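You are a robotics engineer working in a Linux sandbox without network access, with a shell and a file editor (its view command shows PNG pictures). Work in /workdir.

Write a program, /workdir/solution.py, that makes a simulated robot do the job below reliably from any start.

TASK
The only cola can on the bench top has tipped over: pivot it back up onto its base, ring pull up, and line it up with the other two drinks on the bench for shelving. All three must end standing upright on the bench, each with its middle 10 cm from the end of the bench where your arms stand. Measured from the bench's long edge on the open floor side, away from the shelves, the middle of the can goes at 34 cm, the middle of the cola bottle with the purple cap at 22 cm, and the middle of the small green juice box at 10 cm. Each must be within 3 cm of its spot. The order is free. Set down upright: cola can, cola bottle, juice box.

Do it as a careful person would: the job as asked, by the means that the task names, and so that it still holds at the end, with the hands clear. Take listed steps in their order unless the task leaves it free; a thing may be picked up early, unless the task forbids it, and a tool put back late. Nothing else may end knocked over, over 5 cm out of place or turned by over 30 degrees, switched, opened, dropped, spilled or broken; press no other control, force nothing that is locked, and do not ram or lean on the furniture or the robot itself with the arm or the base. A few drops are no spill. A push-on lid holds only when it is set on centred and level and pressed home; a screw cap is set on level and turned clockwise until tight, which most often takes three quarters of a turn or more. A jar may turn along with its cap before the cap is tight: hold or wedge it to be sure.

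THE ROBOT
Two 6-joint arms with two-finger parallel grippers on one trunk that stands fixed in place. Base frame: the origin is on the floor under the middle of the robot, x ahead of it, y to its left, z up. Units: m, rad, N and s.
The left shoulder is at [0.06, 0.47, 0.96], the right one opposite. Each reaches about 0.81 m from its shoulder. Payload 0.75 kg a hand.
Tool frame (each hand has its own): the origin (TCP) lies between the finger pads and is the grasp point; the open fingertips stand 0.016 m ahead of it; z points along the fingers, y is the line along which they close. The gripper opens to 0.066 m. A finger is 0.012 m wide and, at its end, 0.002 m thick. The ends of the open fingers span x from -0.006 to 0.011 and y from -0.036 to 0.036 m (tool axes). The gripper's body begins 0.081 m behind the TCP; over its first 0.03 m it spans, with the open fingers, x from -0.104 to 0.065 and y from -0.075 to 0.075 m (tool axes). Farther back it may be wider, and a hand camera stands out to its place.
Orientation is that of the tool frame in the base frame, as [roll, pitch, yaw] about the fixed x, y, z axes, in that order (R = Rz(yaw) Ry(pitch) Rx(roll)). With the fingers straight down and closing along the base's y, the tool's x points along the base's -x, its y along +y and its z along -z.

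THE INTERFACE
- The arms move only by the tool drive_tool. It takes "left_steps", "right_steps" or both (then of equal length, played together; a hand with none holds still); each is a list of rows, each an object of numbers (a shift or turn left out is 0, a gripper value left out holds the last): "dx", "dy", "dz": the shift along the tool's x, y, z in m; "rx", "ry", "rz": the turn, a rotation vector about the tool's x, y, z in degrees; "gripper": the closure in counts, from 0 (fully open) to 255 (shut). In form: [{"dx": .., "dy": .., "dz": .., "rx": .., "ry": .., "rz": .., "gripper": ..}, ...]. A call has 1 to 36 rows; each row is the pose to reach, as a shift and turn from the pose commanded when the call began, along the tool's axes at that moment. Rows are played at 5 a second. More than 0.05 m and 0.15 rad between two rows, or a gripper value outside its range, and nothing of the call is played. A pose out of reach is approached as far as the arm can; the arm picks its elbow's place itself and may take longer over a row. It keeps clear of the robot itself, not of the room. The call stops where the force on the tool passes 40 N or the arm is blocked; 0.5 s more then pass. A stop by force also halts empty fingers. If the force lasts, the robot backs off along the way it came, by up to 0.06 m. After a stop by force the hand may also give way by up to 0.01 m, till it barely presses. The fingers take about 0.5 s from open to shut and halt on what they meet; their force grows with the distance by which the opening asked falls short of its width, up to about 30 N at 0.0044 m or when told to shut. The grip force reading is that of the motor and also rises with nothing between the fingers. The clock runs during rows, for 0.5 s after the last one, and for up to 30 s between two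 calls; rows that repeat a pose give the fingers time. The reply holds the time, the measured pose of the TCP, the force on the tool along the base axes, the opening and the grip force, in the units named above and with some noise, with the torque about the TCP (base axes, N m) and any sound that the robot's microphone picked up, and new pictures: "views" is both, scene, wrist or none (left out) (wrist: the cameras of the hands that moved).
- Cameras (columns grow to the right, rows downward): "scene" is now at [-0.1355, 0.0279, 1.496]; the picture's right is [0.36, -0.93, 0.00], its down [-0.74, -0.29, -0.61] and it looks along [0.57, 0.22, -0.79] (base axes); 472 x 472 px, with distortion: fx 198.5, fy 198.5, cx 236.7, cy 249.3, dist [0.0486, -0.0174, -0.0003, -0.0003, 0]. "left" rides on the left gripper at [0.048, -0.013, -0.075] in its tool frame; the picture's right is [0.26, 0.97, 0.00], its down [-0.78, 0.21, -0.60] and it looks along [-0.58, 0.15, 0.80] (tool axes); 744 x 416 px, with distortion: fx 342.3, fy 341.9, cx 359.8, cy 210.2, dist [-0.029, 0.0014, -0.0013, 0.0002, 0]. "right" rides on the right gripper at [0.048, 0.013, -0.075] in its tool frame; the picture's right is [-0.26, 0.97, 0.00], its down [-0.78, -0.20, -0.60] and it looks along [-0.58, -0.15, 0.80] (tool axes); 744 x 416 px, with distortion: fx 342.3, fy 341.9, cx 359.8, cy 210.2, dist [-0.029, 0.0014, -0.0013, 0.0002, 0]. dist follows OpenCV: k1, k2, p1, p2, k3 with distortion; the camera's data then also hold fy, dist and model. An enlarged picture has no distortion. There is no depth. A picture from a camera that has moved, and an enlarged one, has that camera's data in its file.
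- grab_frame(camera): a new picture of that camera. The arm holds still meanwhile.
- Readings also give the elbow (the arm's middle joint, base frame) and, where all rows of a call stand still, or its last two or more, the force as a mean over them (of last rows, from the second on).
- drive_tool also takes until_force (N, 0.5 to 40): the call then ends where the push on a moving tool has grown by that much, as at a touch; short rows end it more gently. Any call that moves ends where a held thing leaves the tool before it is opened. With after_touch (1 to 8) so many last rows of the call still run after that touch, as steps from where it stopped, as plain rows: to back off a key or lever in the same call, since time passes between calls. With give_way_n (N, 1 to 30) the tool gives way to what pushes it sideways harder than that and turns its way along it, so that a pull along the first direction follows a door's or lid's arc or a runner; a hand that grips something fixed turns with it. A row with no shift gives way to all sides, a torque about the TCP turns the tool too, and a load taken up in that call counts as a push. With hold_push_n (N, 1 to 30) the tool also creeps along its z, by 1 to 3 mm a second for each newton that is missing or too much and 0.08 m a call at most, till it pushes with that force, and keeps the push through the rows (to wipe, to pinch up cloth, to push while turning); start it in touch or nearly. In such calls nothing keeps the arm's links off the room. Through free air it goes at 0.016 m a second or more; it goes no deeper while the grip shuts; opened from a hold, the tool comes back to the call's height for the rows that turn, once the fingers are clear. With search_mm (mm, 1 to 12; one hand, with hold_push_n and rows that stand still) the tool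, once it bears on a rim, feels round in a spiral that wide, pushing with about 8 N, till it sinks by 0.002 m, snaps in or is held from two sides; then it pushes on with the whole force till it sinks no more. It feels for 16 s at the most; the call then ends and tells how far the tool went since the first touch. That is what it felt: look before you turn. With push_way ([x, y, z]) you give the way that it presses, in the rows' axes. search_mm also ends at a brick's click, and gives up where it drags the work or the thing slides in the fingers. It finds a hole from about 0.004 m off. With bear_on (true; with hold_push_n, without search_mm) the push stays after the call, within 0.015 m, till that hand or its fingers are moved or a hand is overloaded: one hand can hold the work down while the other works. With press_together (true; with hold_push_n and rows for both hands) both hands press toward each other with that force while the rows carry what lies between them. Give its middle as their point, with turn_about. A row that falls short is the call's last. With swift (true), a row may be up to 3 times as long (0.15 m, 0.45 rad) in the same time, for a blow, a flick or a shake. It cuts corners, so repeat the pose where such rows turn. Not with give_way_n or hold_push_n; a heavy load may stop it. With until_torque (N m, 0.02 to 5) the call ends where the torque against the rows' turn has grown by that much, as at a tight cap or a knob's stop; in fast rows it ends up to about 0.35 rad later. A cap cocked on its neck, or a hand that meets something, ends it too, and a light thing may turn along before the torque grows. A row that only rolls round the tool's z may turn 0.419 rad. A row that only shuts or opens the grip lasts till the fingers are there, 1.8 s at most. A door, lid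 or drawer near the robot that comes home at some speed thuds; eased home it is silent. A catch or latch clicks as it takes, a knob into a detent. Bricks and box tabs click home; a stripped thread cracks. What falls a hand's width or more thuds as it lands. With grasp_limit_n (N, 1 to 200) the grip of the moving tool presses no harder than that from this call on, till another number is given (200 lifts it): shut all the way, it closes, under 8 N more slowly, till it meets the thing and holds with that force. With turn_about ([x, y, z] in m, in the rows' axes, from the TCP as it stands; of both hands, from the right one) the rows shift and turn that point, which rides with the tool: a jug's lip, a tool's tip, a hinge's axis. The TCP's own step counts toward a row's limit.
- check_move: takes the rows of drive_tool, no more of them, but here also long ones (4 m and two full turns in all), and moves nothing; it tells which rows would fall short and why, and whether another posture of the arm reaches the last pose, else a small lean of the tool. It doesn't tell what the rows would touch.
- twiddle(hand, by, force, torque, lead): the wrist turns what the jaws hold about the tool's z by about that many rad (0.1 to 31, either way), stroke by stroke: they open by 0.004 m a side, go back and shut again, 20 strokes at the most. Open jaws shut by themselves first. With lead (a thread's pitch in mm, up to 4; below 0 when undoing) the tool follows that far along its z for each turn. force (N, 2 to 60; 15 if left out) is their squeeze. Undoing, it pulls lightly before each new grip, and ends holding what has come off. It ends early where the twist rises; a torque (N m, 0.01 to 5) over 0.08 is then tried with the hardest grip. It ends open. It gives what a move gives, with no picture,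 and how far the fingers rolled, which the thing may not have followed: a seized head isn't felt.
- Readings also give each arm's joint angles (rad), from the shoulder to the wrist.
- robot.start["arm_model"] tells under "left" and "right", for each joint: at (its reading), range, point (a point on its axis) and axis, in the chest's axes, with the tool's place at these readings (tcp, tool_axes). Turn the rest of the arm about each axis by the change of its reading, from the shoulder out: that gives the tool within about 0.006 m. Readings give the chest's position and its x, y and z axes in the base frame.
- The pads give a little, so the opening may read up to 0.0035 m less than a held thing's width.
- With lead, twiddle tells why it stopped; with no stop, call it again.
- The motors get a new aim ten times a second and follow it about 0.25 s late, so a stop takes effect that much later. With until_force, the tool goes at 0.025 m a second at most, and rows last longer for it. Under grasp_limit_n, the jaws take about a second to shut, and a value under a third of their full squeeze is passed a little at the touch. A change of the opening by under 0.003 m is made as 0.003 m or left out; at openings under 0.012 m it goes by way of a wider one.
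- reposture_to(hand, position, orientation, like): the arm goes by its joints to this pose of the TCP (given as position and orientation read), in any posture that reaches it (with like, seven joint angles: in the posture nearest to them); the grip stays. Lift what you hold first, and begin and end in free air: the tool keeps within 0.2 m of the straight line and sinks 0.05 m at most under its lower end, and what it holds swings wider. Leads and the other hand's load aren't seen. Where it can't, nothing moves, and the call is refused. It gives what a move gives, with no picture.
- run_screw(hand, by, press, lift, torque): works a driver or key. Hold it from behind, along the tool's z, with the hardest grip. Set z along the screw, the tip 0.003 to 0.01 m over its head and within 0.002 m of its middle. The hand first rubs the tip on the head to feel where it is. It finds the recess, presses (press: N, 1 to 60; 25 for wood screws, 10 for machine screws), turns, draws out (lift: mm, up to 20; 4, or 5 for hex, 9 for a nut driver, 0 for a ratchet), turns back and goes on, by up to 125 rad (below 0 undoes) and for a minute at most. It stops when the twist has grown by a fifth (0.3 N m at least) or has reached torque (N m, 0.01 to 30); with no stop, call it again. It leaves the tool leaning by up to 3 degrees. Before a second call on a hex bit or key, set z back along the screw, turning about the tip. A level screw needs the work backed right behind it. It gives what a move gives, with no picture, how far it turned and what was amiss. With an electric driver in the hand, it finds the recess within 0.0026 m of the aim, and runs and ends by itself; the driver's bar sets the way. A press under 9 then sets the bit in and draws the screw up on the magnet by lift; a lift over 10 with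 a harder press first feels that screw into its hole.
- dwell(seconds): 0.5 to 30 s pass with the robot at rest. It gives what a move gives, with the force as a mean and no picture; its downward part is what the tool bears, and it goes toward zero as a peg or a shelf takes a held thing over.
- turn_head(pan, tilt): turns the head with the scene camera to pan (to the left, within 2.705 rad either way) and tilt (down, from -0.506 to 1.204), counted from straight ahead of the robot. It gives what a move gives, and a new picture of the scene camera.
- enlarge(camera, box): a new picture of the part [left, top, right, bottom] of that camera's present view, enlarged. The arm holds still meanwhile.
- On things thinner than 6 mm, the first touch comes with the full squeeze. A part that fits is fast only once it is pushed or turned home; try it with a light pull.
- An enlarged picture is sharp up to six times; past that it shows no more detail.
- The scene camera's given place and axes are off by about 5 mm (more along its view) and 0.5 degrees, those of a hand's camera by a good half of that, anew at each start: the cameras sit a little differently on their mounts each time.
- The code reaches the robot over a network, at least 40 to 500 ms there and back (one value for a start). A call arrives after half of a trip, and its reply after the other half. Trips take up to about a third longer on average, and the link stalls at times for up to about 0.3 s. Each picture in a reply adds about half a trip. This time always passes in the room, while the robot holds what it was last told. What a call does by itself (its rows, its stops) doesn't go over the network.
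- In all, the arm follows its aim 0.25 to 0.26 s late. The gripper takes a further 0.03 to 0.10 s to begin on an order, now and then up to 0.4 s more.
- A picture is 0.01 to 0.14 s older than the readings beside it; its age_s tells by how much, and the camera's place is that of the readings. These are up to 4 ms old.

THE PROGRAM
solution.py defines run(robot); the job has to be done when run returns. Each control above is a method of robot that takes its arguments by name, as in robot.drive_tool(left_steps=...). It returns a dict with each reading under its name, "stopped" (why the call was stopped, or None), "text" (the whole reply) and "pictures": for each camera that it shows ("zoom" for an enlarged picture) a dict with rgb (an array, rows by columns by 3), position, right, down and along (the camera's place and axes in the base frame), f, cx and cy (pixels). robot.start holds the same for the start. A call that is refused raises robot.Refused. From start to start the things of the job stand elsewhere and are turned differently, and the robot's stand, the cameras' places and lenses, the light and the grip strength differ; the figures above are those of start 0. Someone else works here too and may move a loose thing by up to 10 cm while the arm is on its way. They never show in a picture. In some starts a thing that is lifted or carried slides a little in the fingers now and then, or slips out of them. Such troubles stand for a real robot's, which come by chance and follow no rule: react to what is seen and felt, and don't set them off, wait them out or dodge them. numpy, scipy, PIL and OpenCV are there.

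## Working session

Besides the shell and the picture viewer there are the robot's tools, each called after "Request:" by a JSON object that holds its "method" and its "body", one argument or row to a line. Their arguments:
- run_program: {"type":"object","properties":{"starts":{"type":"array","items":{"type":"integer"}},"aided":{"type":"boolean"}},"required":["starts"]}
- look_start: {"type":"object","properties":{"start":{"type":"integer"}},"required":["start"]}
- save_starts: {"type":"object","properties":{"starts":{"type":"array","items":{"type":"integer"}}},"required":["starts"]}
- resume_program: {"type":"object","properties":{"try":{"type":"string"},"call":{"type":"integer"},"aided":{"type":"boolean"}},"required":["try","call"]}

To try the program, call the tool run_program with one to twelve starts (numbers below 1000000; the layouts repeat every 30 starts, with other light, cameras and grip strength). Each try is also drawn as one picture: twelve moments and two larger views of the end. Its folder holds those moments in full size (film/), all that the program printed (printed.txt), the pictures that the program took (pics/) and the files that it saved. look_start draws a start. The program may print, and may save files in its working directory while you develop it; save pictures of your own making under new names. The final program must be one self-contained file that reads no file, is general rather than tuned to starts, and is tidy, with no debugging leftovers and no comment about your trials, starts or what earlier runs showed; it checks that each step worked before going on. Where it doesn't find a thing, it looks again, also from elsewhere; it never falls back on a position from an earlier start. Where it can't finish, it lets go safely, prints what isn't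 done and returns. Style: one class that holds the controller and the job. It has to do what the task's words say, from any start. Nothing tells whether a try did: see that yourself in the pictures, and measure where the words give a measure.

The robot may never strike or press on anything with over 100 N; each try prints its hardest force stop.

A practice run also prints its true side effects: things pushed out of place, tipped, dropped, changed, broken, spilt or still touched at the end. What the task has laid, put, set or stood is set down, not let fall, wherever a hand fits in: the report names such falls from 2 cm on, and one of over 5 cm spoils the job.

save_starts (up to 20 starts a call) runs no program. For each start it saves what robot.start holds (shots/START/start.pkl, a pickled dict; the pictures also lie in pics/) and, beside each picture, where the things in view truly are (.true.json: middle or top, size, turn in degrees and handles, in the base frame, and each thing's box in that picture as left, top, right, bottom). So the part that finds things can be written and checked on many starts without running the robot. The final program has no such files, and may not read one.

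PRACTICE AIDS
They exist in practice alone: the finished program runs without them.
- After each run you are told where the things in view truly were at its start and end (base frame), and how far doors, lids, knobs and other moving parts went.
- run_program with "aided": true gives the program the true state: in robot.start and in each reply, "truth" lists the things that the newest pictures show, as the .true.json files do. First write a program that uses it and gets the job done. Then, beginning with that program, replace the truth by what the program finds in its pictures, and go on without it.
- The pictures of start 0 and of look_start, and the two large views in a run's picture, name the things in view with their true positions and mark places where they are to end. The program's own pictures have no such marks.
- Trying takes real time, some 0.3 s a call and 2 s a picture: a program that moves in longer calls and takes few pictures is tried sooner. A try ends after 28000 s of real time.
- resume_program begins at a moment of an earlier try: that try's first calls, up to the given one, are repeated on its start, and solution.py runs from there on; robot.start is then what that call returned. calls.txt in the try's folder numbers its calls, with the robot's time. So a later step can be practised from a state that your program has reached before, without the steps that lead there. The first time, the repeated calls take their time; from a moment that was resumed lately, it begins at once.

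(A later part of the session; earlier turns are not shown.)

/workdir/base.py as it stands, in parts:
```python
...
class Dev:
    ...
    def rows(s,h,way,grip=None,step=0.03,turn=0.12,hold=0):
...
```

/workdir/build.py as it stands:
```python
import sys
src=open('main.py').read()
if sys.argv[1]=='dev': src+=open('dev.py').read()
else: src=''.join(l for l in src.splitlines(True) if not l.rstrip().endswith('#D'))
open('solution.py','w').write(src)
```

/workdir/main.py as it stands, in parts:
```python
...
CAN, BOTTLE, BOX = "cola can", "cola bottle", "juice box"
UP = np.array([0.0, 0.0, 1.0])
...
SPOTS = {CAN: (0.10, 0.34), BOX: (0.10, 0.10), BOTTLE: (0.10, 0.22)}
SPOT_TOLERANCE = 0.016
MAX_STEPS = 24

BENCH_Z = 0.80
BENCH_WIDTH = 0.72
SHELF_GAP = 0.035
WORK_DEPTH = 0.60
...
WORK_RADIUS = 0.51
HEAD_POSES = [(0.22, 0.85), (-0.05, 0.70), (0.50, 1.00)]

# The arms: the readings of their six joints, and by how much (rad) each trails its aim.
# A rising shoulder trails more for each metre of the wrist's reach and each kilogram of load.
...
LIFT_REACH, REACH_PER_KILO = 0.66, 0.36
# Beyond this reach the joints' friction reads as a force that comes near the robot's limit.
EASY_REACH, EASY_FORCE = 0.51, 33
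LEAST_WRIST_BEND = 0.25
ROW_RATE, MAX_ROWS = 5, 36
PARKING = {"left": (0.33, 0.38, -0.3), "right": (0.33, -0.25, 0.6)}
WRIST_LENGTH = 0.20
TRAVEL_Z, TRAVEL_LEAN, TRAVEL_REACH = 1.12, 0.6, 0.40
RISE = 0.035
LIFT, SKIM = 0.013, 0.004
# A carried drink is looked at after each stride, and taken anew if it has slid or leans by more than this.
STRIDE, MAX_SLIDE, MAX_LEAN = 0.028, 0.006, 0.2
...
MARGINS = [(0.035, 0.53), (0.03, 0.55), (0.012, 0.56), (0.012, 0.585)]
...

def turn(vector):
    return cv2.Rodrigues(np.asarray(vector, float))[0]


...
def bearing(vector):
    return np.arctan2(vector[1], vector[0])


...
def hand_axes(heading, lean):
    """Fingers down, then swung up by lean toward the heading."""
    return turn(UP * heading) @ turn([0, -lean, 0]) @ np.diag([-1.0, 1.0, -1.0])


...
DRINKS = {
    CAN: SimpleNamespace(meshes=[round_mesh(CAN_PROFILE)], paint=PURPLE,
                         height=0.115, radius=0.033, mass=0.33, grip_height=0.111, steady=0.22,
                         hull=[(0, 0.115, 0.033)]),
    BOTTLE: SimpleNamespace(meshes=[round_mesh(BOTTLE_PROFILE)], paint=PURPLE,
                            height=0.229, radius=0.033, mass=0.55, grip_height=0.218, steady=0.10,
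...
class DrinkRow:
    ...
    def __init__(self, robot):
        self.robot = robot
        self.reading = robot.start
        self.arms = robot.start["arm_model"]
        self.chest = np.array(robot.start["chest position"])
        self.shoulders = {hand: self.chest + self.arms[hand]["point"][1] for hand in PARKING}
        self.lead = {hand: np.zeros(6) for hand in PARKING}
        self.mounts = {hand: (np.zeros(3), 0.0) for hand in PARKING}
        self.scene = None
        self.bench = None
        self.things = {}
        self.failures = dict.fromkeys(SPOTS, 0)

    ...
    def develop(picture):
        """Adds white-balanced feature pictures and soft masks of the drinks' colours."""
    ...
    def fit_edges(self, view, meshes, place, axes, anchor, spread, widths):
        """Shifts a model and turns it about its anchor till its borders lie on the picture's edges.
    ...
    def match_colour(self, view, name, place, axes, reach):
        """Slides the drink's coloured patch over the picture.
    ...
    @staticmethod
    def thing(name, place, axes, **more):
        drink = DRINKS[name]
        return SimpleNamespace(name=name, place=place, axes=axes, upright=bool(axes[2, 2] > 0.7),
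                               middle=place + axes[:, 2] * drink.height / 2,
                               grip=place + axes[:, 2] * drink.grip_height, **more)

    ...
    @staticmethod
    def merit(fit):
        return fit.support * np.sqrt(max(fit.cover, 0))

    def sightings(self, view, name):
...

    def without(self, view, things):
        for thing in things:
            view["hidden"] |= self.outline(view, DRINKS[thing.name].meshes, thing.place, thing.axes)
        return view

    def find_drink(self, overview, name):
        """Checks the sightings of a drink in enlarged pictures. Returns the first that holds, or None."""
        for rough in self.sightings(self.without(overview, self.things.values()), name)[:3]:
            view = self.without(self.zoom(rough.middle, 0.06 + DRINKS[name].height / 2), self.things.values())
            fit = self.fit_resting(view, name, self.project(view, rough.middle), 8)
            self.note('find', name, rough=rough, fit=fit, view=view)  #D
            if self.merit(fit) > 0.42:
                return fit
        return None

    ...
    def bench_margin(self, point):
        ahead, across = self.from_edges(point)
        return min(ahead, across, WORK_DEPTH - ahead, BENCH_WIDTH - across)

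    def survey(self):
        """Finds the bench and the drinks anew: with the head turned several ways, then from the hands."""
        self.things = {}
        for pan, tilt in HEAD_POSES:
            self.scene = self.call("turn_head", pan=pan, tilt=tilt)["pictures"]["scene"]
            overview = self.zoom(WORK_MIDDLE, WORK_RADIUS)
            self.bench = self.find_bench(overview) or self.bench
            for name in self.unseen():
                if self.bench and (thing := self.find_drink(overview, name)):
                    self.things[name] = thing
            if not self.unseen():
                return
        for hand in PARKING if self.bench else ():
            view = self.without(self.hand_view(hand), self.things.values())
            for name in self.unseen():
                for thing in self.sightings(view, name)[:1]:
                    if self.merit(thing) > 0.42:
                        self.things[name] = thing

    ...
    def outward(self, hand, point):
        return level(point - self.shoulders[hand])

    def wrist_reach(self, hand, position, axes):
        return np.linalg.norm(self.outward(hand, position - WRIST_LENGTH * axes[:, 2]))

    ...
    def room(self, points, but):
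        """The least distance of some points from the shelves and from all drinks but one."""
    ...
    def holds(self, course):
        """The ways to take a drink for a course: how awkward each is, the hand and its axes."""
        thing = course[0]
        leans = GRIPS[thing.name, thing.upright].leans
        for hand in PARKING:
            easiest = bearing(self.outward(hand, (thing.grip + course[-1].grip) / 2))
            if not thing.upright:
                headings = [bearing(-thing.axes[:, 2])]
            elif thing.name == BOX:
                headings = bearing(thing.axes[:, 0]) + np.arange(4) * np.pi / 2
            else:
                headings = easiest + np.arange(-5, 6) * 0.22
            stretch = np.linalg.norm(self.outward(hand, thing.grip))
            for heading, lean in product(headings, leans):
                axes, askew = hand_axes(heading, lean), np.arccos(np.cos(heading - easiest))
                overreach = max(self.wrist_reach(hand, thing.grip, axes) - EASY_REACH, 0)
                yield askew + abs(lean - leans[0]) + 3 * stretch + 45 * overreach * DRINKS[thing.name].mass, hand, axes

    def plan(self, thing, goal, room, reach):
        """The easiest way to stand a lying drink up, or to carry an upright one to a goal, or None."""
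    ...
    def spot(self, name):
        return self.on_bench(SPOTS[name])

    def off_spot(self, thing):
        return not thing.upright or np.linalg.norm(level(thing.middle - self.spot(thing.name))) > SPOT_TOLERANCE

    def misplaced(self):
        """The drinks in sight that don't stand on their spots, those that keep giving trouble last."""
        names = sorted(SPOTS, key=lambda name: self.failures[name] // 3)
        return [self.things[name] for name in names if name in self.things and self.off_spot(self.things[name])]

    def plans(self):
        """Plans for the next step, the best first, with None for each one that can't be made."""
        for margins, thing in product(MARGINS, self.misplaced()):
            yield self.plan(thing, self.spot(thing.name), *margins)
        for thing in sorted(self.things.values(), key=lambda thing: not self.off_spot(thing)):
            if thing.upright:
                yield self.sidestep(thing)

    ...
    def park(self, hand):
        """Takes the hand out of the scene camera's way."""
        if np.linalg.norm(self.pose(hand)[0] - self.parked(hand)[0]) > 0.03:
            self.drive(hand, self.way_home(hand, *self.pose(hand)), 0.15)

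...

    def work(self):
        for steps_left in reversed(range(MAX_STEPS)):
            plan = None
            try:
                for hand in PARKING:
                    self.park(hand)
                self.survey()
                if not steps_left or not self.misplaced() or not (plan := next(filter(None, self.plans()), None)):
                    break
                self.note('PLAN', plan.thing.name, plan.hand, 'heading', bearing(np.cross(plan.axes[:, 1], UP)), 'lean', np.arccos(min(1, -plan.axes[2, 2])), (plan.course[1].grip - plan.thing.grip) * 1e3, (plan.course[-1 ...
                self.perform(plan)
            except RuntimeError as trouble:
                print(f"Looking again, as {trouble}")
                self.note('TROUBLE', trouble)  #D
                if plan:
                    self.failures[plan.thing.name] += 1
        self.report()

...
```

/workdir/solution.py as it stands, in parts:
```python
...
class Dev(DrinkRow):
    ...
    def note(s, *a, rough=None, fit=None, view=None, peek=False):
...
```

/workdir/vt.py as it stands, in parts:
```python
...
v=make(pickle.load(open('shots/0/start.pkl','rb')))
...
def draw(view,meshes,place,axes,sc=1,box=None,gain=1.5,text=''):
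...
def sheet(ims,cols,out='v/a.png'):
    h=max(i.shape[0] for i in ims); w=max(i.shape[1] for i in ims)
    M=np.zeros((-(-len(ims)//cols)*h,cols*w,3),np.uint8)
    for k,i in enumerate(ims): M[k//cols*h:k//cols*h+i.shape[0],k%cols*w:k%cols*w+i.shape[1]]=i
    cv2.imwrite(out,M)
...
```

```bash
cd /workdir && for r in runs/01[4-9]_* runs/02*_*; do [ -f $r/out.txt ] && awk -v r=$r '/ PLAN /{p=$4" "$5} /TROUBLE/{print r, p, substr($0,1,110)}' $r/out.txt; done; ls runs | wc -l; grep -l "left the tool" runs/*/printed.txt; for r in runs/01[4-9]_* runs/02*_*; do [ -f $r/out.txt ] && grep -h " near " $r/out.txt | sed 's/.*near [a-z]* \[//; s/\].*//' | awk -v r=$r '{d=sqrt($1*$1+$2*$2+$3*$3); if(d>m)m=d} END{printf "%s %.0f\n", r, m}'; done | sort -k2 -n | tail -5
```

```text
runs/014_start2 cola bottle 149 164.7 TROUBLE the left arm stopped in row 4 (left hand): the force on the tool passed its limit at 40 N (t
runs/014_start2 cola bottle 182 198.2 TROUBLE the left arm stopped in row 5 (left hand): the force on the tool passed its limit at 40 N (t
runs/014_start2 cola bottle 232 244.0 TROUBLE the left arm stopped in row 13 (left hand): the force on the tool passed its limit at 40 N (
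runs/014_start2 cola bottle 267 278.7 TROUBLE the left arm stopped in row 13 (left hand): the force on the tool passed its limit at 40 N (
runs/014_start2 cola bottle 299 314.1 TROUBLE the left arm stopped in row 1 (left hand): the force on the tool passed its limit at 40 N (t
runs/014_start2 cola bottle 330 355.4 TROUBLE the left arm stopped in row 1 (left hand): the force on the tool passed its limit at 40 N (t
runs/014_start2 cola bottle 362 397.9 TROUBLE the left arm stopped in row 5 (left hand): the force on the tool passed its limit at 40 N (t
runs/014_start2 cola bottle 394 440.6 TROUBLE the left arm stopped in row 1 (left hand): the force on the tool passed its limit at 40 N (t
runs/014_start2 cola bottle 432 486.7 TROUBLE the left arm stopped in row 5 (left hand): the force on the tool passed its limit at 40 N (t
runs/014_start2 cola bottle 465 524.6 TROUBLE the left arm stopped in row 4 (left hand): the force on the tool passed its limit at 40 N (t
runs/014_start2 cola bottle 502 600.1 TROUBLE the left arm stopped in row 13 (left hand): the force on the tool passed its limit at 40 N (
runs/014_start2 cola bottle 538 686.3 TROUBLE the left arm stopped in row 4 (left hand): the force on the tool passed its limit at 40 N (t
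runs/014_start2 cola bottle 573 748.7 TROUBLE the left arm stopped in row 21 (left hand): the force on the tool passed its limit at 40 N (
runs/014_start2 cola bottle 602 779.3 TROUBLE the left arm stopped in row 5 (left hand): the force on the tool passed its limit at 40 N (t
runs/014_start2 cola bottle 635 825.2 TROUBLE the left arm stopped in row 14 (left hand): the force on the tool passed its limit at 40 N (
runs/014_start2 cola bottle 668 871.8 TROUBLE the left arm stopped in row 2 (left hand): the force on the tool passed its limit at 40 N (t
runs/014_start2 cola bottle 700 915.7 TROUBLE the left arm stopped in row 4 (left hand): the force on the tool passed its limit at 40 N (t
runs/014_start2 cola bottle 730 947.0 TROUBLE the left arm stopped in row 1 (left hand): the force on the tool passed its limit at 40 N (t
runs/014_start2 cola bottle 761 978.9 TROUBLE the left arm stopped in row 1 (left hand): the force on the tool passed its limit at 40 N (t
runs/014_start2 cola bottle 797 1014.9 TROUBLE the left arm stopped in row 5 (left hand): the force on the tool passed its limit at 40 N (
runs/014_start7 cola bottle 116 137.4 TROUBLE the left arm stopped in row 4 (left hand): the force on the tool passed its limit at 40 N (t
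runs/014_start7 cola bottle 150 188.8 TROUBLE the left arm stopped in row 4 (left hand): the force on the tool passed its limit at 40 N (t
runs/014_start7 cola bottle 187 245.4 TROUBLE the left arm stopped in row 5 (left hand): the force on the tool passed its limit at 40 N (t
runs/014_start7 cola bottle 224 307.3 TROUBLE the left arm stopped in row 2 (left hand): the force on the tool passed its limit at 40 N (t
runs/014_start7 cola bottle 257 362.9 TROUBLE the left arm stopped in row 5 (left hand): the force on the tool passed its limit at 40 N (t
runs/014_start7 cola bottle 292 429.4 TROUBLE the left arm stopped in row 1 (left hand): the force on the tool passed its limit at 40 N (t
runs/014_start7 cola bottle 336 509.9 TROUBLE the left arm stopped in row 5 (left hand): the force on the tool passed its limit at 40 N (t
runs/014_start7 cola bottle 373 567.7 TROUBLE the left arm stopped in row 4 (left hand): the force on the tool passed its limit at 40 N (t
runs/014_start7 cola bottle 407 621.4 TROUBLE the left arm stopped in row 5 (left hand): the force on the tool passed its limit at 40 N (t
runs/014_start7 cola bottle 459 702.3 TROUBLE the left arm stopped in row 4 (left hand): the force on the tool passed its limit at 40 N (t
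runs/014_start7 cola bottle 492 761.5 TROUBLE the left arm stopped in row 6 (left hand): the force on the tool passed its limit at 40 N (t
runs/014_start7 cola bottle 528 836.9 TROUBLE the left arm stopped in row 1 (left hand): the force on the tool passed its limit at 40 N (t
runs/014_start7 juice box 571 929.5 TROUBLE the right arm stopped in row 5 (right hand): the force on the tool passed its limit at 40 N 
runs/014_start7 juice box 572 932.4 TROUBLE the right arm stopped in row 12 (right hand): the force on the tool passed its limit at 40 N
runs/014_start7 juice box 608 1010.1 TROUBLE the right arm stopped in row 12 (right hand): the force on the tool passed its limit at 40 
runs/014_start7 cola bottle 688 1196.8 TROUBLE the left arm stopped in row 4 (left hand): the force on the tool passed its limit at 40 N (
runs/014_start7 cola bottle 728 1336.3 TROUBLE the left arm stopped in row 4 (left hand): the force on the tool passed its limit at 40 N (
runs/014_start7 cola bottle 766 1473.5 TROUBLE the left arm stopped in row 5 (left hand): the force on the tool passed its limit at 40 N (
runs/014_start7 cola bottle 802 1600.7 TROUBLE the left arm stopped in row 14 (left hand): the force on the tool passed its limit at 40 N 
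runs/014_start7 cola bottle 842 1699.0 TROUBLE the left arm stopped in row 5 (left hand): the force on the tool passed its limit at 40 N (
runs/017_start2 cola bottle 165 156.0 TROUBLE the left arm stopped in row 3 (left hand): the force on the tool passed its limit at 40 N (t
runs/017_start7 juice box 141 138.8 TROUBLE the right arm stopped in row 1 (right hand): the force on the tool passed its limit at 40 N 
runs/017_start7 juice box 178 174.1 TROUBLE the right arm stopped in row 3 (right hand): the force on the tool passed its limit at 40 N 
runs/018_start13 cola can 70 66.0 TROUBLE the left arm stopped in row 2 (left hand): the held thing left the tool; the commanded pose is
runs/018_start13 juice box 104 96.7 TROUBLE the juice box has slid in the right hand
runs/018_start13 cola can 185 164.6 TROUBLE the cola can has slid in the left hand
runs/018_start13 cola can 267 242.1 TROUBLE the cola can has slid in the left hand
runs/018_start13 cola can 303 272.8 TROUBLE the left arm stopped in row 2 (left hand): the held thing left the tool; the commanded pose 
runs/018_start13 cola can 341 304.9 TROUBLE the cola can has slid in the left hand
runs/018_start13 cola can 368 329.0 TROUBLE the left arm stopped in row 2 (left hand): the held thing left the tool; the commanded pose 
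runs/018_start6 cola can 83 80.0 TROUBLE the cola can has slid in the left hand
runs/018_start6 cola can 203 191.4 TROUBLE the left arm stopped in row 2 (left hand): the held thing left the tool; the commanded pose 
runs/018_start6 cola can 232 218.6 TROUBLE the left arm stopped in row 2 (left hand): the held thing left the tool; the commanded pose 
runs/018_start6 cola can 264 247.9 TROUBLE the left arm stopped in row 2 (left hand): the held thing left the tool; the commanded pose 
runs/022_start17 cola can 72 68.7 TROUBLE the left arm stopped in row 3 (left hand): the held thing left the tool; the commanded pose is
runs/022_start17 juice box 148 132.7 TROUBLE the juice box has slid in the right hand
runs/022_start22 cola bottle 163 155.4 TROUBLE the left arm stopped in row 2 (left hand): the force on the tool passed its limit at 40 N (t
runs/022_start25 juice box 122 160.7 TROUBLE the juice box has slid in the right hand
runs/022_start37 cola bottle 118 158.3 TROUBLE the cola bottle has slid in the left hand
runs/022_start37 juice box 214 275.2 TROUBLE the juice box has slid in the right hand
runs/023_start62 juice box 117 141.6 TROUBLE the juice box has slid in the right hand
runs/023_start62 cola bottle 190 229.5 TROUBLE the left arm stopped in row 3 (left hand): the force on the tool passed its limit at 40 N (t
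runs/023_start97 juice box 117 171.1 TROUBLE the juice box has slid in the right hand
runs/023_start97 juice box 164 240.3 TROUBLE the juice box has slid in the right hand
runs/023_start97 cola bottle 193 282.6 TROUBLE the left arm stopped in row 4 (left hand): the force on the tool passed its limit at 40 N (t
runs/024_start105 juice box 110 178.9 TROUBLE the juice box has slid in the right hand
runs/024_start109 juice box 123 119.1 TROUBLE the juice box has slid in the right hand
runs/024_start112 cola can 64 87.2 TROUBLE the left arm stopped in row 3 (left hand): the held thing left the tool; the commanded pose is
runs/024_start116 juice box 99 121.2 TROUBLE the juice box has slid in the right hand
runs/024_start128 cola bottle 162 167.2 TROUBLE the cola bottle has slid in the left hand
84
runs/018_start13/printed.txt
runs/018_start6/printed.txt
runs/022_start17/printed.txt
runs/024_start112/printed.txt
runs/024_start116/printed.txt
runs/022_start37 28
runs/023_start37 28
runs/017_start16 29
runs/023_start52 30
runs/024_start112 31
```

```bash
cd /workdir && sed -i 's/^SPOT_TOLERANCE = 0.016/SPOT_TOLERANCE = 0.015/' main.py && cat > x3.py <<'E'

class Moved(Dev):
    """The belief is shifted once per kind of step, as if the drink had been moved after the survey."""
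    def __init__(s, robot):
        super().__init__(robot)
        s.rng = np.random.default_rng(int(robot.start['pictures']['scene']['rgb'].sum()))
        s.done = set(); s.fake = None
    def survey(s):
        super().survey(); s.fake = None
        m = s.misplaced()
        if not m: return
        p = next(filter(None, s.plans()), None)
        if p is None: return
        t = p.thing
        if (t.name, t.upright) in s.done: return
        s.done.add((t.name, t.upright))
        for _ in range(50):
            d = turn(UP * s.rng.uniform(0, 6.3))[:, 0] * s.rng.uniform(.025, .1)
            n = s.thing(t.name, t.place + d, t.axes)
            s.things[t.name] = n
            if s.bench_margin(n.middle) > .04 and s.room(n.middle[None], t.name) > .06 and s.off_spot(n) and s.plan(n, s.spot(n.name), *MARGINS[1]):
                s.fake = t.name; s.note('FAKE', t.name, d * 1e3); return
        s.things[t.name] = t
    def check_unmoved(s, names):
        super().check_unmoved([n for n in names if n != s.fake])
def run(robot):
    d = Moved(robot)
    try: d.work()
    finally:
        d.out.close(); pickle.dump((d.log, d.fits), open('log.pkl', 'wb'))
E
python build.py dev && cat x3.py >> solution.py && python -c "import solution"; du -sh runs; df -h . | tail -1
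```

```text
8.0G	runs
/dev/vda        252G  9.6G   72G  12% /
```

Request:
{"method": "run_program", "body": {
  "starts": [3,4,10,12,14,21],
  "aided": true
}}

```text
start 3: the program ran to its end; ended at 243 s after 258 calls; force stops 0; side effects: none; picture: runs/025_start3/film.png
truly, at the start (base frame, m): cola can middle [0.403, 0.364, 0.833], turned 45.0 degrees; restocking bench top [1.17, 0.245, 0.8], turned 90.0 degrees; cola bottle middle [0.564, 0.162, 0.913], turned -24.0 degrees; juice box middle [0.51, -0.034, 0.859], turned 131.0 degrees; lid middle [0.51, -0.034, 0.916], turned 131.0 degrees; bottle cap middle [0.564, 0.162, 1.021], turned -24.0 degrees
truly, at the end (base frame, m): cola can middle [0.393, 0.223, 0.858], turned 55.0 degrees; restocking bench top [1.17, 0.245, 0.8], turned 90.0 degrees; cola bottle middle [0.399, 0.106, 0.913], turned -23.0 degrees; juice box middle [0.395, -0.023, 0.859], turned 133.0 degrees; ring pull middle [0.393, 0.223, 0.914], turned to -0.0 degrees (shut 0.0, open 100.0); bottle cap middle [0.399, 0.106, 1.021], turned -23.0 degrees; lid middle [0.395, -0.023, 0.916], turned 133.0 degrees
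truly, parts that move: ring pull turns from 0 (shut) to 100 (open) degrees: -0 at the start, -0 to -0 on the way, -0 at the end; left bench drawer slides from 0 (shut) to 380 (open) mm: 0 at the start, 0 to 0 on the way, 0 at the end
Looking again, as the juice box has slid in the left hand
Looking again, as the left hand's camera doesn't show the cola bottle where it was
Done: all three drinks stand on their spots.

start 4: the program ran to its end; ended at 307 s after 281 calls; force stops 0; side effects: none; picture: runs/025_start4/film.png
truly, at the start (base frame, m): cola can middle [0.403, 0.414, 0.833], turned 45.0 degrees; restocking bench top [1.17, 0.295, 0.8], turned 90.0 degrees; cola bottle middle [0.562, 0.21, 0.913], turned -1.0 degrees; juice box middle [0.527, -0.018, 0.859], turned -137.0 degrees; lid middle [0.527, -0.018, 0.916], turned -137.0 degrees; bottle cap middle [0.562, 0.21, 1.021], turned -1.0 degrees; left bench drawer middle [0.632, 0.091, 0.681], slid to 0.0 (shut 0.0, open 0.38)
truly, at the end (base frame, m): cola can middle [0.393, 0.271, 0.858], turned 57.0 degrees; restocking bench top [1.17, 0.295, 0.8], turned 90.0 degrees; cola bottle middle [0.394, 0.155, 0.913], turned 0.0 degrees; juice box middle [0.399, 0.024, 0.859], turned -136.0 degrees; ring pull middle [0.394, 0.271, 0.914], turned to -0.0 degrees (shut 0.0, open 100.0); bottle cap middle [0.394, 0.155, 1.021], turned 0.0 degrees; lid middle [0.399, 0.024, 0.916], turned -136.0 degrees
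truly, parts that move: left bench drawer slides from 0 (shut) to 380 (open) mm: 0 at the start, 0 to 0 on the way, 0 at the end; ring pull turns from 0 (shut) to 100 (open) degrees: -0 at the start, -0 to -0 on the way, -0 at the end
Looking again, as the left hand's camera doesn't show the cola can where it was
Looking again, as the juice box has slid in the left hand
Looking again, as the left hand's camera doesn't show the cola bottle where it was
Done: all three drinks stand on their spots.

start 10: the program ran to its end; ended at 279 s after 251 calls; force stops 0; side effects: none; picture: runs/025_start10/film.png
truly, at the start (base frame, m): cola can middle [0.453, 0.414, 0.833], turned 45.0 degrees; restocking bench top [1.22, 0.295, 0.8], turned 90.0 degrees; cola bottle middle [0.585, 0.153, 0.913], turned -101.0 degrees; juice box middle [0.517, -0.03, 0.859], turned -138.0 degrees; lid middle [0.517, -0.03, 0.916], turned -138.0 degrees; ring pull middle [0.413, 0.455, 0.834], turned to -0.0 degrees (shut 0.0, open 100.0); bottle cap middle [0.585, 0.153, 1.021], turned -101.0 degrees
truly, at the end (base frame, m): cola can middle [0.445, 0.272, 0.858], turned 53.0 degrees; restocking bench top [1.22, 0.295, 0.8], turned 90.0 degrees; cola bottle middle [0.455, 0.155, 0.913], turned -102.0 degrees; juice box middle [0.443, 0.036, 0.859], turned -138.0 degrees; ring pull middle [0.446, 0.271, 0.914], turned to -0.0 degrees (shut 0.0, open 100.0); bottle cap middle [0.455, 0.155, 1.021], turned -102.0 degrees; lid middle [0.443, 0.036, 0.916], turned -138.0 degrees
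truly, parts that move: ring pull turns from 0 (shut) to 100 (open) degrees: -0 at the start, -0 to -0 on the way, -0 at the end; left bench drawer slides from 0 (shut) to 380 (open) mm: 0 at the start, 0 to 0 on the way, 0 at the end
Looking again, as the right hand's camera doesn't show the juice box where it was
Looking again, as the left hand's camera doesn't show the cola bottle where it was
Done: all three drinks stand on their spots.

start 12: the program ran to its end; ended at 318 s after 247 calls; force stops 0; side effects: none; picture: runs/025_start12/film.png
truly, at the start (base frame, m): cola can middle [0.403, 0.314, 0.833], turned 45.0 degrees; restocking bench top [1.17, 0.195, 0.8], turned 90.0 degrees; cola bottle middle [0.602, 0.062, 0.913], turned -60.0 degrees; juice box middle [0.552, -0.144, 0.859], turned 86.0 degrees; lid middle [0.552, -0.144, 0.916], turned 86.0 degrees; bottle cap middle [0.602, 0.062, 1.021], turned -60.0 degrees
truly, at the end (base frame, m): cola can middle [0.386, 0.157, 0.858], turned 52.0 degrees; restocking bench top [1.17, 0.195, 0.8], turned 90.0 degrees; cola bottle middle [0.392, 0.043, 0.913], turned -61.0 degrees; juice box middle [0.381, -0.066, 0.859], turned 86.0 degrees; lid middle [0.381, -0.066, 0.916], turned 86.0 degrees; ring pull middle [0.387, 0.157, 0.914], turned to -0.0 degrees (shut 0.0, open 100.0); bottle cap middle [0.392, 0.043, 1.021], turned -61.0 degrees
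truly, parts that move: ring pull turns from 0 (shut) to 100 (open) degrees: -0 at the start, -0 to -0 on the way, -0 at the end; left bench drawer slides from 0 (shut) to 380 (open) mm: 0 at the start, 0 to 0 on the way, 0 at the end
Looking again, as the left hand's camera doesn't show the cola can where it was
Looking again, as the right hand's camera doesn't show the juice box where it was
Done: all three drinks stand on their spots.

start 14: the program ran to its end; ended at 342 s after 281 calls; force stops 0; side effects: none; picture: runs/025_start14/film.png
truly, at the start (base frame, m): cola can middle [0.403, 0.364, 0.833], turned 45.0 degrees; restocking bench top [1.17, 0.245, 0.8], turned 90.0 degrees; cola bottle middle [0.638, 0.1, 0.913], turned -161.0 degrees; juice box middle [0.562, -0.064, 0.859], turned -77.0 degrees; lid middle [0.562, -0.064, 0.916], turned -77.0 degrees; bottle cap middle [0.638, 0.1, 1.021], turned -161.0 degrees
truly, at the end (base frame, m): cola can middle [0.388, 0.21, 0.858], turned 51.0 degrees; restocking bench top [1.17, 0.245, 0.8], turned 90.0 degrees; cola bottle middle [0.395, 0.092, 0.913], turned -160.0 degrees; juice box middle [0.387, -0.02, 0.859], turned -77.0 degrees; ring pull middle [0.388, 0.209, 0.914], turned to -0.0 degrees (shut 0.0, open 100.0); bottle cap middle [0.395, 0.092, 1.021], turned -160.0 degrees; lid middle [0.387, -0.02, 0.916], turned -77.0 degrees
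truly, parts that move: ring pull turns from 0 (shut) to 100 (open) degrees: -0 at the start, -0 to -0 on the way, -0 at the end; left bench drawer slides from 0 (shut) to 380 (open) mm: 0 at the start, 0 to 0 on the way, 0 at the end
Looking again, as the left hand's camera doesn't show the cola can where it was
Looking again, as the left hand's camera doesn't show the cola can where it was
Done: all three drinks stand on their spots.

start 21: the program ran to its end; ended at 222 s after 239 calls; force stops 0; side effects: none; picture: runs/025_start21/film.png
truly, at the start (base frame, m): cola can middle [0.403, 0.364, 0.833], turned 45.0 degrees; restocking bench top [1.17, 0.245, 0.8], turned 90.0 degrees; cola bottle middle [0.596, 0.171, 0.913], turned 124.0 degrees; juice box middle [0.504, -0.028, 0.859], turned 171.0 degrees; lid middle [0.504, -0.028, 0.916], turned 171.0 degrees; bottle cap middle [0.596, 0.171, 1.021], turned 124.0 degrees
truly, at the end (base frame, m): cola can middle [0.393, 0.223, 0.858], turned 53.0 degrees; restocking bench top [1.17, 0.245, 0.8], turned 90.0 degrees; cola bottle middle [0.39, 0.099, 0.913], turned 129.0 degrees; juice box middle [0.394, -0.018, 0.859], turned 170.0 degrees; ring pull middle [0.394, 0.223, 0.914], turned to -0.0 degrees (shut 0.0, open 100.0); bottle cap middle [0.39, 0.099, 1.021], turned 129.0 degrees; lid middle [0.394, -0.018, 0.916], turned 170.0 degrees
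truly, parts that move: ring pull turns from 0 (shut) to 100 (open) degrees: -0 at the start, -0 to -0 on the way, -0 at the end; left bench drawer slides from 0 (shut) to 380 (open) mm: 0 at the start, 0 to 0 on the way, 0 at the end
Looking again, as the left hand's camera doesn't show the cola can where it was
Looking again, as the left hand's camera doesn't show the cola bottle where it was
Done: all three drinks stand on their spots.
```

```bash
cd /workdir && for r in runs/025_*; do echo $r; awk '/FAKE/{print; n=3} / near /{if(n>0){sub(/tool.*fit/,"fit"); print "    ",$0; n--}} /TROUBLE/{n=0}' $r/out.txt | cut -c1-110; done
```

```text
runs/025_start10
7 8.9 FAKE cola can [ 15. -42.   0.]
     12 18.6 near left [-13.8  39.4  -2.6] [-2.  -2.6  0.7] fit 0.84 0.79
     17 23.2 near left [-0.4  4.9  4.2] [0.3 1.6 0.7] fit 0.77 0.78
     21 26.2 near left [-0.3  2.3  0.7] [0.4 0.2 0.2] fit 0.71 0.76
47 54.8 FAKE cola can [16.9 29.6  0. ]
     52 63.5 near left [-17.1 -29.    1.8] [-2.9  0.5 -1.9] fit 0.76 0.85
     55 66.0 near left [ 0.1  3.1 -0.2] [ 0.2 -0.1  0.4] fit 0.72 0.85
     58 68.2 near left [-0.6  0.4  0.2] [0.2 0.4 2.1] fit 0.72 0.85
134 146.8 FAKE juice box [-42.1  85.1   0. ]
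     139 156.1 near right [-3.8 -6.7  6. ] [ 1.  -1.8 -0.2] fit 0.12 0.00
193 215.7 FAKE cola bottle [-87.7  35.2   0. ]
     198 223.4 near left [18.7  4.9 10.6] [-4.   1.4 -0.5] fit 0.30 0.50
runs/025_start12
7 9.6 FAKE cola can [ -3.9 -34.9   0. ]
     12 20.3 near left [-3.  27.9 -5.6] [-0.  -0.3 -2.8] fit 0.84 0.77
     16 24.6 near left [-2.  -0.6  4.3] [1.4 0.9 0. ] fit 0.75 0.77
     19 27.1 near left [ 0.2 -1.   1.2] [ 0.2  0.3 -0.1] fit 0.74 0.75
45 59.0 FAKE cola can [  3.7 -57.    0. ]
     50 68.6 near left [ -7.6  50.9 -14. ] [0.  1.  2.2] fit 0.48 0.79
103 129.9 FAKE juice box [-7.1 63.9  0. ]
     108 141.8 near right [  1.8 -18.4   6.5] [ 1.9  0.8 -9.4] fit 0.34 0.67
162 211.5 FAKE cola bottle [31.7  7.4  0. ]
     167 222.2 near left [-43.9 -10.6   1.1] [ 2.8 -1.4 -2.4] fit 0.87 0.99
     170 224.8 near left [-0.3 -1.   1.4] [ 0.4  0.9 -1.7] fit 0.92 0.99
     173 227.5 near left [-1.5  1.5 -1.7] [ 0.2  2.1 -3.3] fit 0.85 0.99
runs/025_start14
7 9.4 FAKE cola can [ 54.6 -34.7   0. ]
     12 19.7 near left [-29.2   4.5 -11.4] [ 0.9  0.8 -1. ] fit 0.28 0.52
59 76.8 FAKE cola can [-61.8  16.7   0. ]
     64 86.0 near left [ 53.5 -16.8  -5.6] [ 2.9 -0.1  1.6] fit 0.67 0.86
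116 142.9 FAKE juice box [-38.1  22.6   0. ]
     121 153.1 near right [ 19.4 -13.7  -6.2] [ 1.2 -0.3 -2.3] fit 0.81 0.74
     124 156.2 near right [-0.6 -3.6  4.1] [ 0.4 -1.  -0.2] fit 0.81 0.68
     127 159.0 near right [ 0.  -1.1  2.7] [0.1 2.1 2.2] fit 0.75 0.76
194 239.0 FAKE cola bottle [  7.2 -24.7   0. ]
     199 248.9 near left [-18.4  15.1   8.9] [ 2.3 -1.7  1.4] fit 0.90 0.99
     202 251.5 near left [-2.2 -1.  -1.6] [0.5 0.1 0.5] fit 0.93 0.99
     205 254.0 near left [-1.5  1.6 -2.4] [ 0.2  1.1 -0.7] fit 0.85 0.99
runs/025_start21
7 8.6 FAKE cola can [91.1  3.9  0. ]
     12 17.9 near right [ -0.7  -5.9 -15.7] [-1.5 -2.1  0.6] fit 0.84 0.85
     15 20.1 near right [-2.   5.   3.3] [-1.8 -0.1 -1.4] fit 0.80 0.70
     18 22.2 near right [ 3.4 -0.2  3.7] [-0.8  0.2  1.2] fit 0.74 0.81
85 86.1 FAKE cola can [-78.5 -13.5   0. ]
     90 93.2 near left [32.1  6.3 29.2] [ 0.4 -0.1  0.4] fit 0.11 0.39
141 136.6 FAKE cola bottle [-42.9  46.2   0. ]
     146 142.8 near left [  6.6 -20.   15.9] [-0.1  1.2  0.6] fit 0.32 0.63
runs/025_start3
7 8.5 FAKE cola can [-34.1   7.1   0. ]
     12 16.8 near left [ 43.8 -13.2   0.1] [-1.1 -1.  -1.2] fit 0.72 0.73
     15 19.4 near left [-2.1  2.7 -0.1] [-0.  -0.2  0. ] fit 0.77 0.76
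     18 20.9 near left [-0.8  0.6  0.7] [0.5 0.6 0.1] fit 0.71 0.75
44 46.1 FAKE cola can [-19.9 -16.3   0. ]
     49 52.7 near left [30.1 11.7  1.5] [-0.4 -1.4 -1.7] fit 0.66 0.85
     52 54.9 near left [-1.7  2.2 -0.3] [-0.  -0.   0.4] fit 0.66 0.81
     55 56.4 near left [-0.5  0.6 -0.1] [ 0.   0.3 -0.3] fit 0.68 0.82
120 111.5 FAKE juice box [-2.4 34.1  0. ]
     125 120.0 near left [ 13.4 -42.1   4.1] [-0.3 -1.7 -0.6] fit 0.80 0.77
     129 123.3 near left [-0.6  1.9 -0.8] [-0.2  0.   0.2] fit 0.77 0.82
     132 125.2 near left [-1.5  2.4 -1.5] [ 1.   1.7 -1.9] fit 0.57 0.90
198 189.2 FAKE cola bottle [ -7.6 -57.5   0. ]
     203 195.5 near left [16.1 45.6  5.4] [0.6 0.5 0. ] fit 0.21 0.64
runs/025_start4
7 9.1 FAKE cola can [-63.3  62.1   0. ]
     12 18.7 near left [ 54.1 -46.6  -2.5] [-0.9 -2.6 -1.8] fit 0.37 0.58
59 70.6 FAKE cola can [-17.1 -33.    0. ]
     64 78.5 near left [20.3 40.4  0.7] [ 1.  -0.6  1. ] fit 0.71 0.85
     68 82.1 near left [-2.2 -0.3 -0.8] [-0.   0.1  0.6] fit 0.69 0.83
     72 85.0 near left [0.  0.9 0.5] [ 0.   0.2 -2.1] fit 0.72 0.84
142 152.4 FAKE juice box [-24.2  27.    0. ]
     147 161.9 near left [ 24.2 -25.1   0. ] [ 0.9 -1.2 -2.6] fit 0.77 0.71
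     150 164.8 near left [-0.6  1.1  0.2] [ 0.1 -0.1  0.3] fit 0.74 0.71
     153 167.5 near left [-0.6  2.2 -0.4] [ 1.2  1.9 -4. ] fit 0.67 0.83
218 241.0 FAKE cola bottle [-33.3  75.9   0. ]
     223 248.2 near left [  2.8 -51.2   4.6] [ 2.2  4.5 -0.2] fit 0.66 0.86
     226 251.2 near left [ 26.8 -19.2  -4.5] [ 1.1 -0.5  3.8] fit 0.82 0.95
```

```bash
cd /workdir && cat > t19.py <<'E'
exec(open('vt.py').read())
ims=[];rows=[]
for run in sorted(glob.glob('runs/01[4-9]_*')+glob.glob('runs/02*_*')):
    try: log,fits=pickle.load(open(run+'/log.pkl','rb'))
    except Exception: continue
    for idx,kind,name,place,axes,cam,sup,cov in fits:
        if kind=='find' and name==CAN and axes[2,2]<.5:
            view=v.develop(log[idx][2]['pictures']['zoom']); d=DRINKS[CAN]; anchor=UP*d.height/2
            mid=place+axes@anchor; res=[]
            for ax in (axes,turn(UP*np.pi)@axes):
                sc=view['f']/np.linalg.norm(mid-view['position'])
                p,a,s=v.fit_edges(view,d.meshes,mid-ax@anchor,ax,anchor,[.02,.02,.006,1e-4,1e-4,.3],np.maximum(sc*np.geomspace(.005,.0008,12),1.2))
                c=v.match_colour(view,CAN,p,a,0)[2]; res.append(s*np.sqrt(c))
            rows.append((res[0]-res[1],run,res,bearing(-axes[:,2]),draw(view,d.meshes,place,axes,box=300,text=run[5:])))
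            break
rows.sort(key=lambda r:r[0])
print(len(rows),np.array([r[0] for r in rows]))
for r in rows[:6]: print(r[1:4])
print(np.array([r[3] for r in rows]).min(),np.array([r[3] for r in rows]).max(), min(r[2][0] for r in rows))
sheet([r[4] for r in rows[:6]+rows[-2:]],4)
E
python t19.py
```

```text
52 [0.19 0.19 0.2  0.2  0.2  0.2  0.2  0.2  0.2  0.2  0.2  0.2  0.2  0.2  0.2  0.2  0.2  0.2  0.2  0.2  0.21 0.21 0.21 0.21 0.21 0.21 0.21 0.21 0.21 0.21 0.21 0.21 0.21 0.21 0.21 0.21 0.21 0.21 0.21
 0.21 0.21 0.22 0.22 0.22 0.22 0.22 0.22 0.22 0.22 0.22 0.22 0.22]
('runs/024_start129', [np.float64(0.7045680939818808), np.float64(0.5126197693040527)], np.float64(-0.7857906570111226))
('runs/024_start106', [np.float64(0.7070089281436269), np.float64(0.5124403385899461)], np.float64(-0.779388409043403))
('runs/022_start18', [np.float64(0.6895326767101541), np.float64(0.4935097732610381)], np.float64(-0.7858690146949827))
('runs/025_start4', [np.float64(0.7224070295460503), np.float64(0.524831230190709)], np.float64(-0.7897759396032782))
('runs/018_start6', [np.float64(0.7119699196740681), np.float64(0.5126814907283487)], np.float64(-0.7808422955221721))
('runs/022_start6', [np.float64(0.7120588272891859), np.float64(0.5126367856501578)], np.float64(-0.7808350151111741))
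-0.8003667143740284 -0.7774099661343472 0.682148199596832
```

```bash
cd /workdir && cp main.py old/main_025.py && python - <<'E'
s=open('main.py').read()
def rep(a,b):
    global s
    assert s.count(a)==1,(s.count(a),a)
    s=s.replace(a,b)
rep('''BENCH_Z = 0.80
BENCH_WIDTH = 0.72
''','''# The bench, the part of it in which the drinks are sought, and the head's pans and tilts for that.
BENCH_Z = 0.80
BENCH_WIDTH = 0.72
''')
rep('''HEAD_POSES = [(0.22, 0.85), (-0.05, 0.70), (0.50, 1.00)]
''','''HEAD_POSES = [(0.22, 0.85), (-0.05, 0.70), (0.50, 1.00)]
LEAST_MERIT = 0.42
''')
rep("if self.merit(fit) > 0.42:","if self.merit(fit) > LEAST_MERIT:")
rep("if self.merit(thing) > 0.42:","if self.merit(thing) > LEAST_MERIT:")
rep('''# Beyond this reach the joints' friction reads as a force that comes near the robot's limit.
EASY_REACH, EASY_FORCE = 0.51, 33
LEAST_WRIST_BEND = 0.25
ROW_RATE, MAX_ROWS = 5, 36
PARKING = {"left": (0.33, 0.38, -0.3), "right": (0.33, -0.25, 0.6)}
WRIST_LENGTH = 0.20
TRAVEL_Z, TRAVEL_LEAN, TRAVEL_REACH = 1.12, 0.6, 0.40
RISE = 0.035
LIFT, SKIM = 0.013, 0.004
''','''# In a stretched arm, friction reads as a large force: the reach and the reading to stay under.
EASY_REACH, EASY_FORCE = 0.51, 33
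WRIST_LENGTH, LEAST_WRIST_BEND = 0.20, 0.25
ROW_RATE, MAX_ROWS = 5, 36

# Where the hands wait (x, y, heading), and how they travel above the drinks.
PARKING = {"left": (0.33, 0.38, -0.3), "right": (0.33, -0.25, 0.6)}
TRAVEL_Z, TRAVEL_LEAN, TRAVEL_REACH = 1.12, 0.6, 0.40
# How far the hand goes up to carry a drink, to ease one that it slides, and after letting go.
LIFT, SKIM, RISE = 0.013, 0.004, 0.035
''')
rep('''def turn(vector):
''','''def turn(vector):
    """The matrix of a rotation vector."""
''')
rep('''    def thing(name, place, axes, **more):
''','''    def thing(name, place, axes, **more):
        """A drink in a pose: place is the middle of its base, and the last of its axes points to its top."""
''')
rep('''    def merit(fit):
''','''    def merit(fit):
        """How well a fit agrees with the picture in edges and colour, from 0 to 1."""
''')
rep('''    def without(self, view, things):
''','''    def without(self, view, things):
        """Hides drinks that are already accounted for."""
''')
rep('''        self.lead = {hand: np.zeros(6) for hand in PARKING}
''','''        self.lead = {hand: np.zeros(6) for hand in PARKING}
''')
rep('''            stretch = np.linalg.norm(self.outward(hand, thing.grip))
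            for heading, lean in product(headings, leans):
                axes, askew = hand_axes(heading, lean), np.arccos(np.cos(heading - easiest))
                overreach = max(self.wrist_reach(hand, thing.grip, axes) - EASY_REACH, 0)
                yield askew + abs(lean - leans[0]) + 3 * stretch + 45 * overreach * DRINKS[thing.name].mass, hand, axes
''','''            stretch = np.linalg.norm(self.outward(hand, thing.grip))
            for heading, lean in product(headings, leans):
                axes, askew = hand_axes(heading, lean), np.arccos(np.cos(heading - easiest))
                strain = max(self.wrist_reach(hand, thing.grip, axes) - EASY_REACH, 0) * DRINKS[thing.name].mass
                yield askew + abs(lean - leans[0]) + 3 * stretch + 45 * strain, hand, axes
''')
rep('''    def work(self):
        for steps_left in reversed(range(MAX_STEPS)):
            plan = None
            try:
                for hand in PARKING:
                    self.park(hand)
                self.survey()
                if not steps_left or not self.misplaced() or not (plan := next(filter(None, self.plans()), None)):
                    break
''','''    def next_plan(self):
        """Stands the arms back and sees what is left to do. Returns a plan for the next step, or None."""
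        for hand in PARKING:
            self.park(hand)
        self.survey()
        return next(filter(None, self.plans()), None) if self.misplaced() else None

    def work(self):
        for steps_left in reversed(range(MAX_STEPS)):
            plan = None
            try:
                plan = self.next_plan()
                if not plan or not steps_left:
                    break
''')
open('main.py','w').write(s)
E
python build.py final && python -c "import solution" && awk 'length>120' solution.py; wc -l solution.py; grep -n "note\|#D\|open(" solution.py; python -m pyflakes solution.py 2>&1 | head; tail -75 solution.py
```

```text
976 solution.py
python3.13: No module named pyflakes

    def stand(self, hold):
        """Leaves the held drink flat on its base: while it leans, it is righted half way and set down."""
        down = False
        for tries_left in reversed(range(6)):
            if not self.holding(hold):
                return
            try:
                thing = self.look_in_hand(hold)
                if tries_left and lean_of(thing.axes[:, 2]) > DRINKS[thing.name].steady:
                    down, course = False, self.rolling_up(thing)
                    self.pivot(hold, course[:len(course) // 2 + 1])
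                elif down:
                    return
                self.set_down(hold)
                down = True
            except RuntimeError as trouble:
                print(f"Setting the {hold.thing.name} down again, as {trouble}")

    def rise(self, hand, height, speed=0.05):
        position, axes = self.pose(hand)
        self.drive(hand, [(position + UP * height, axes)], speed)

    def park(self, hand):
        """Takes the hand out of the scene camera's way."""
        if np.linalg.norm(self.pose(hand)[0] - self.parked(hand)[0]) > 0.03:
            self.drive(hand, self.way_home(hand, *self.pose(hand)), 0.15)

    def perform(self, plan):
        """Carries out a plan. Whatever happens, the drink is put down before the hand opens."""
        try:
            hold = self.take(plan)
            try:
                if plan.thing.upright:
                    self.carry(hold, plan.course)
                else:
                    self.pivot(hold, plan.course)
            finally:
                self.stand(hold)
        finally:
            self.grip(plan.hand, 0, plan.grip.force)
            self.rise(plan.hand, RISE)

    # ---------------------------------------------------------------- the job

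    def next_plan(self):
        """Stands the arms back and sees what is left to do. Returns a plan for the next step, or None."""
        for hand in PARKING:
            self.park(hand)
        self.survey()
        return next(filter(None, self.plans()), None) if self.misplaced() else None

    def work(self):
        for steps_left in reversed(range(MAX_STEPS)):
            plan = None
            try:
                plan = self.next_plan()
                if not plan or not steps_left:
                    break
                self.perform(plan)
            except RuntimeError as trouble:
                print(f"Looking again, as {trouble}")
                if plan:
                    self.failures[plan.thing.name] += 1
        self.report()

    def report(self):
        undone = [f"the {name} was not found" for name in self.unseen()]
        undone += [f"the {thing.name} is not {'on its spot' if thing.upright else 'upright'}"
                   for thing in self.misplaced()]
        print(f"Not done: {'; '.join(undone)}." if undone else "Done: all three drinks stand on their spots.")


def run(robot):
    DrinkRow(robot).work()
```

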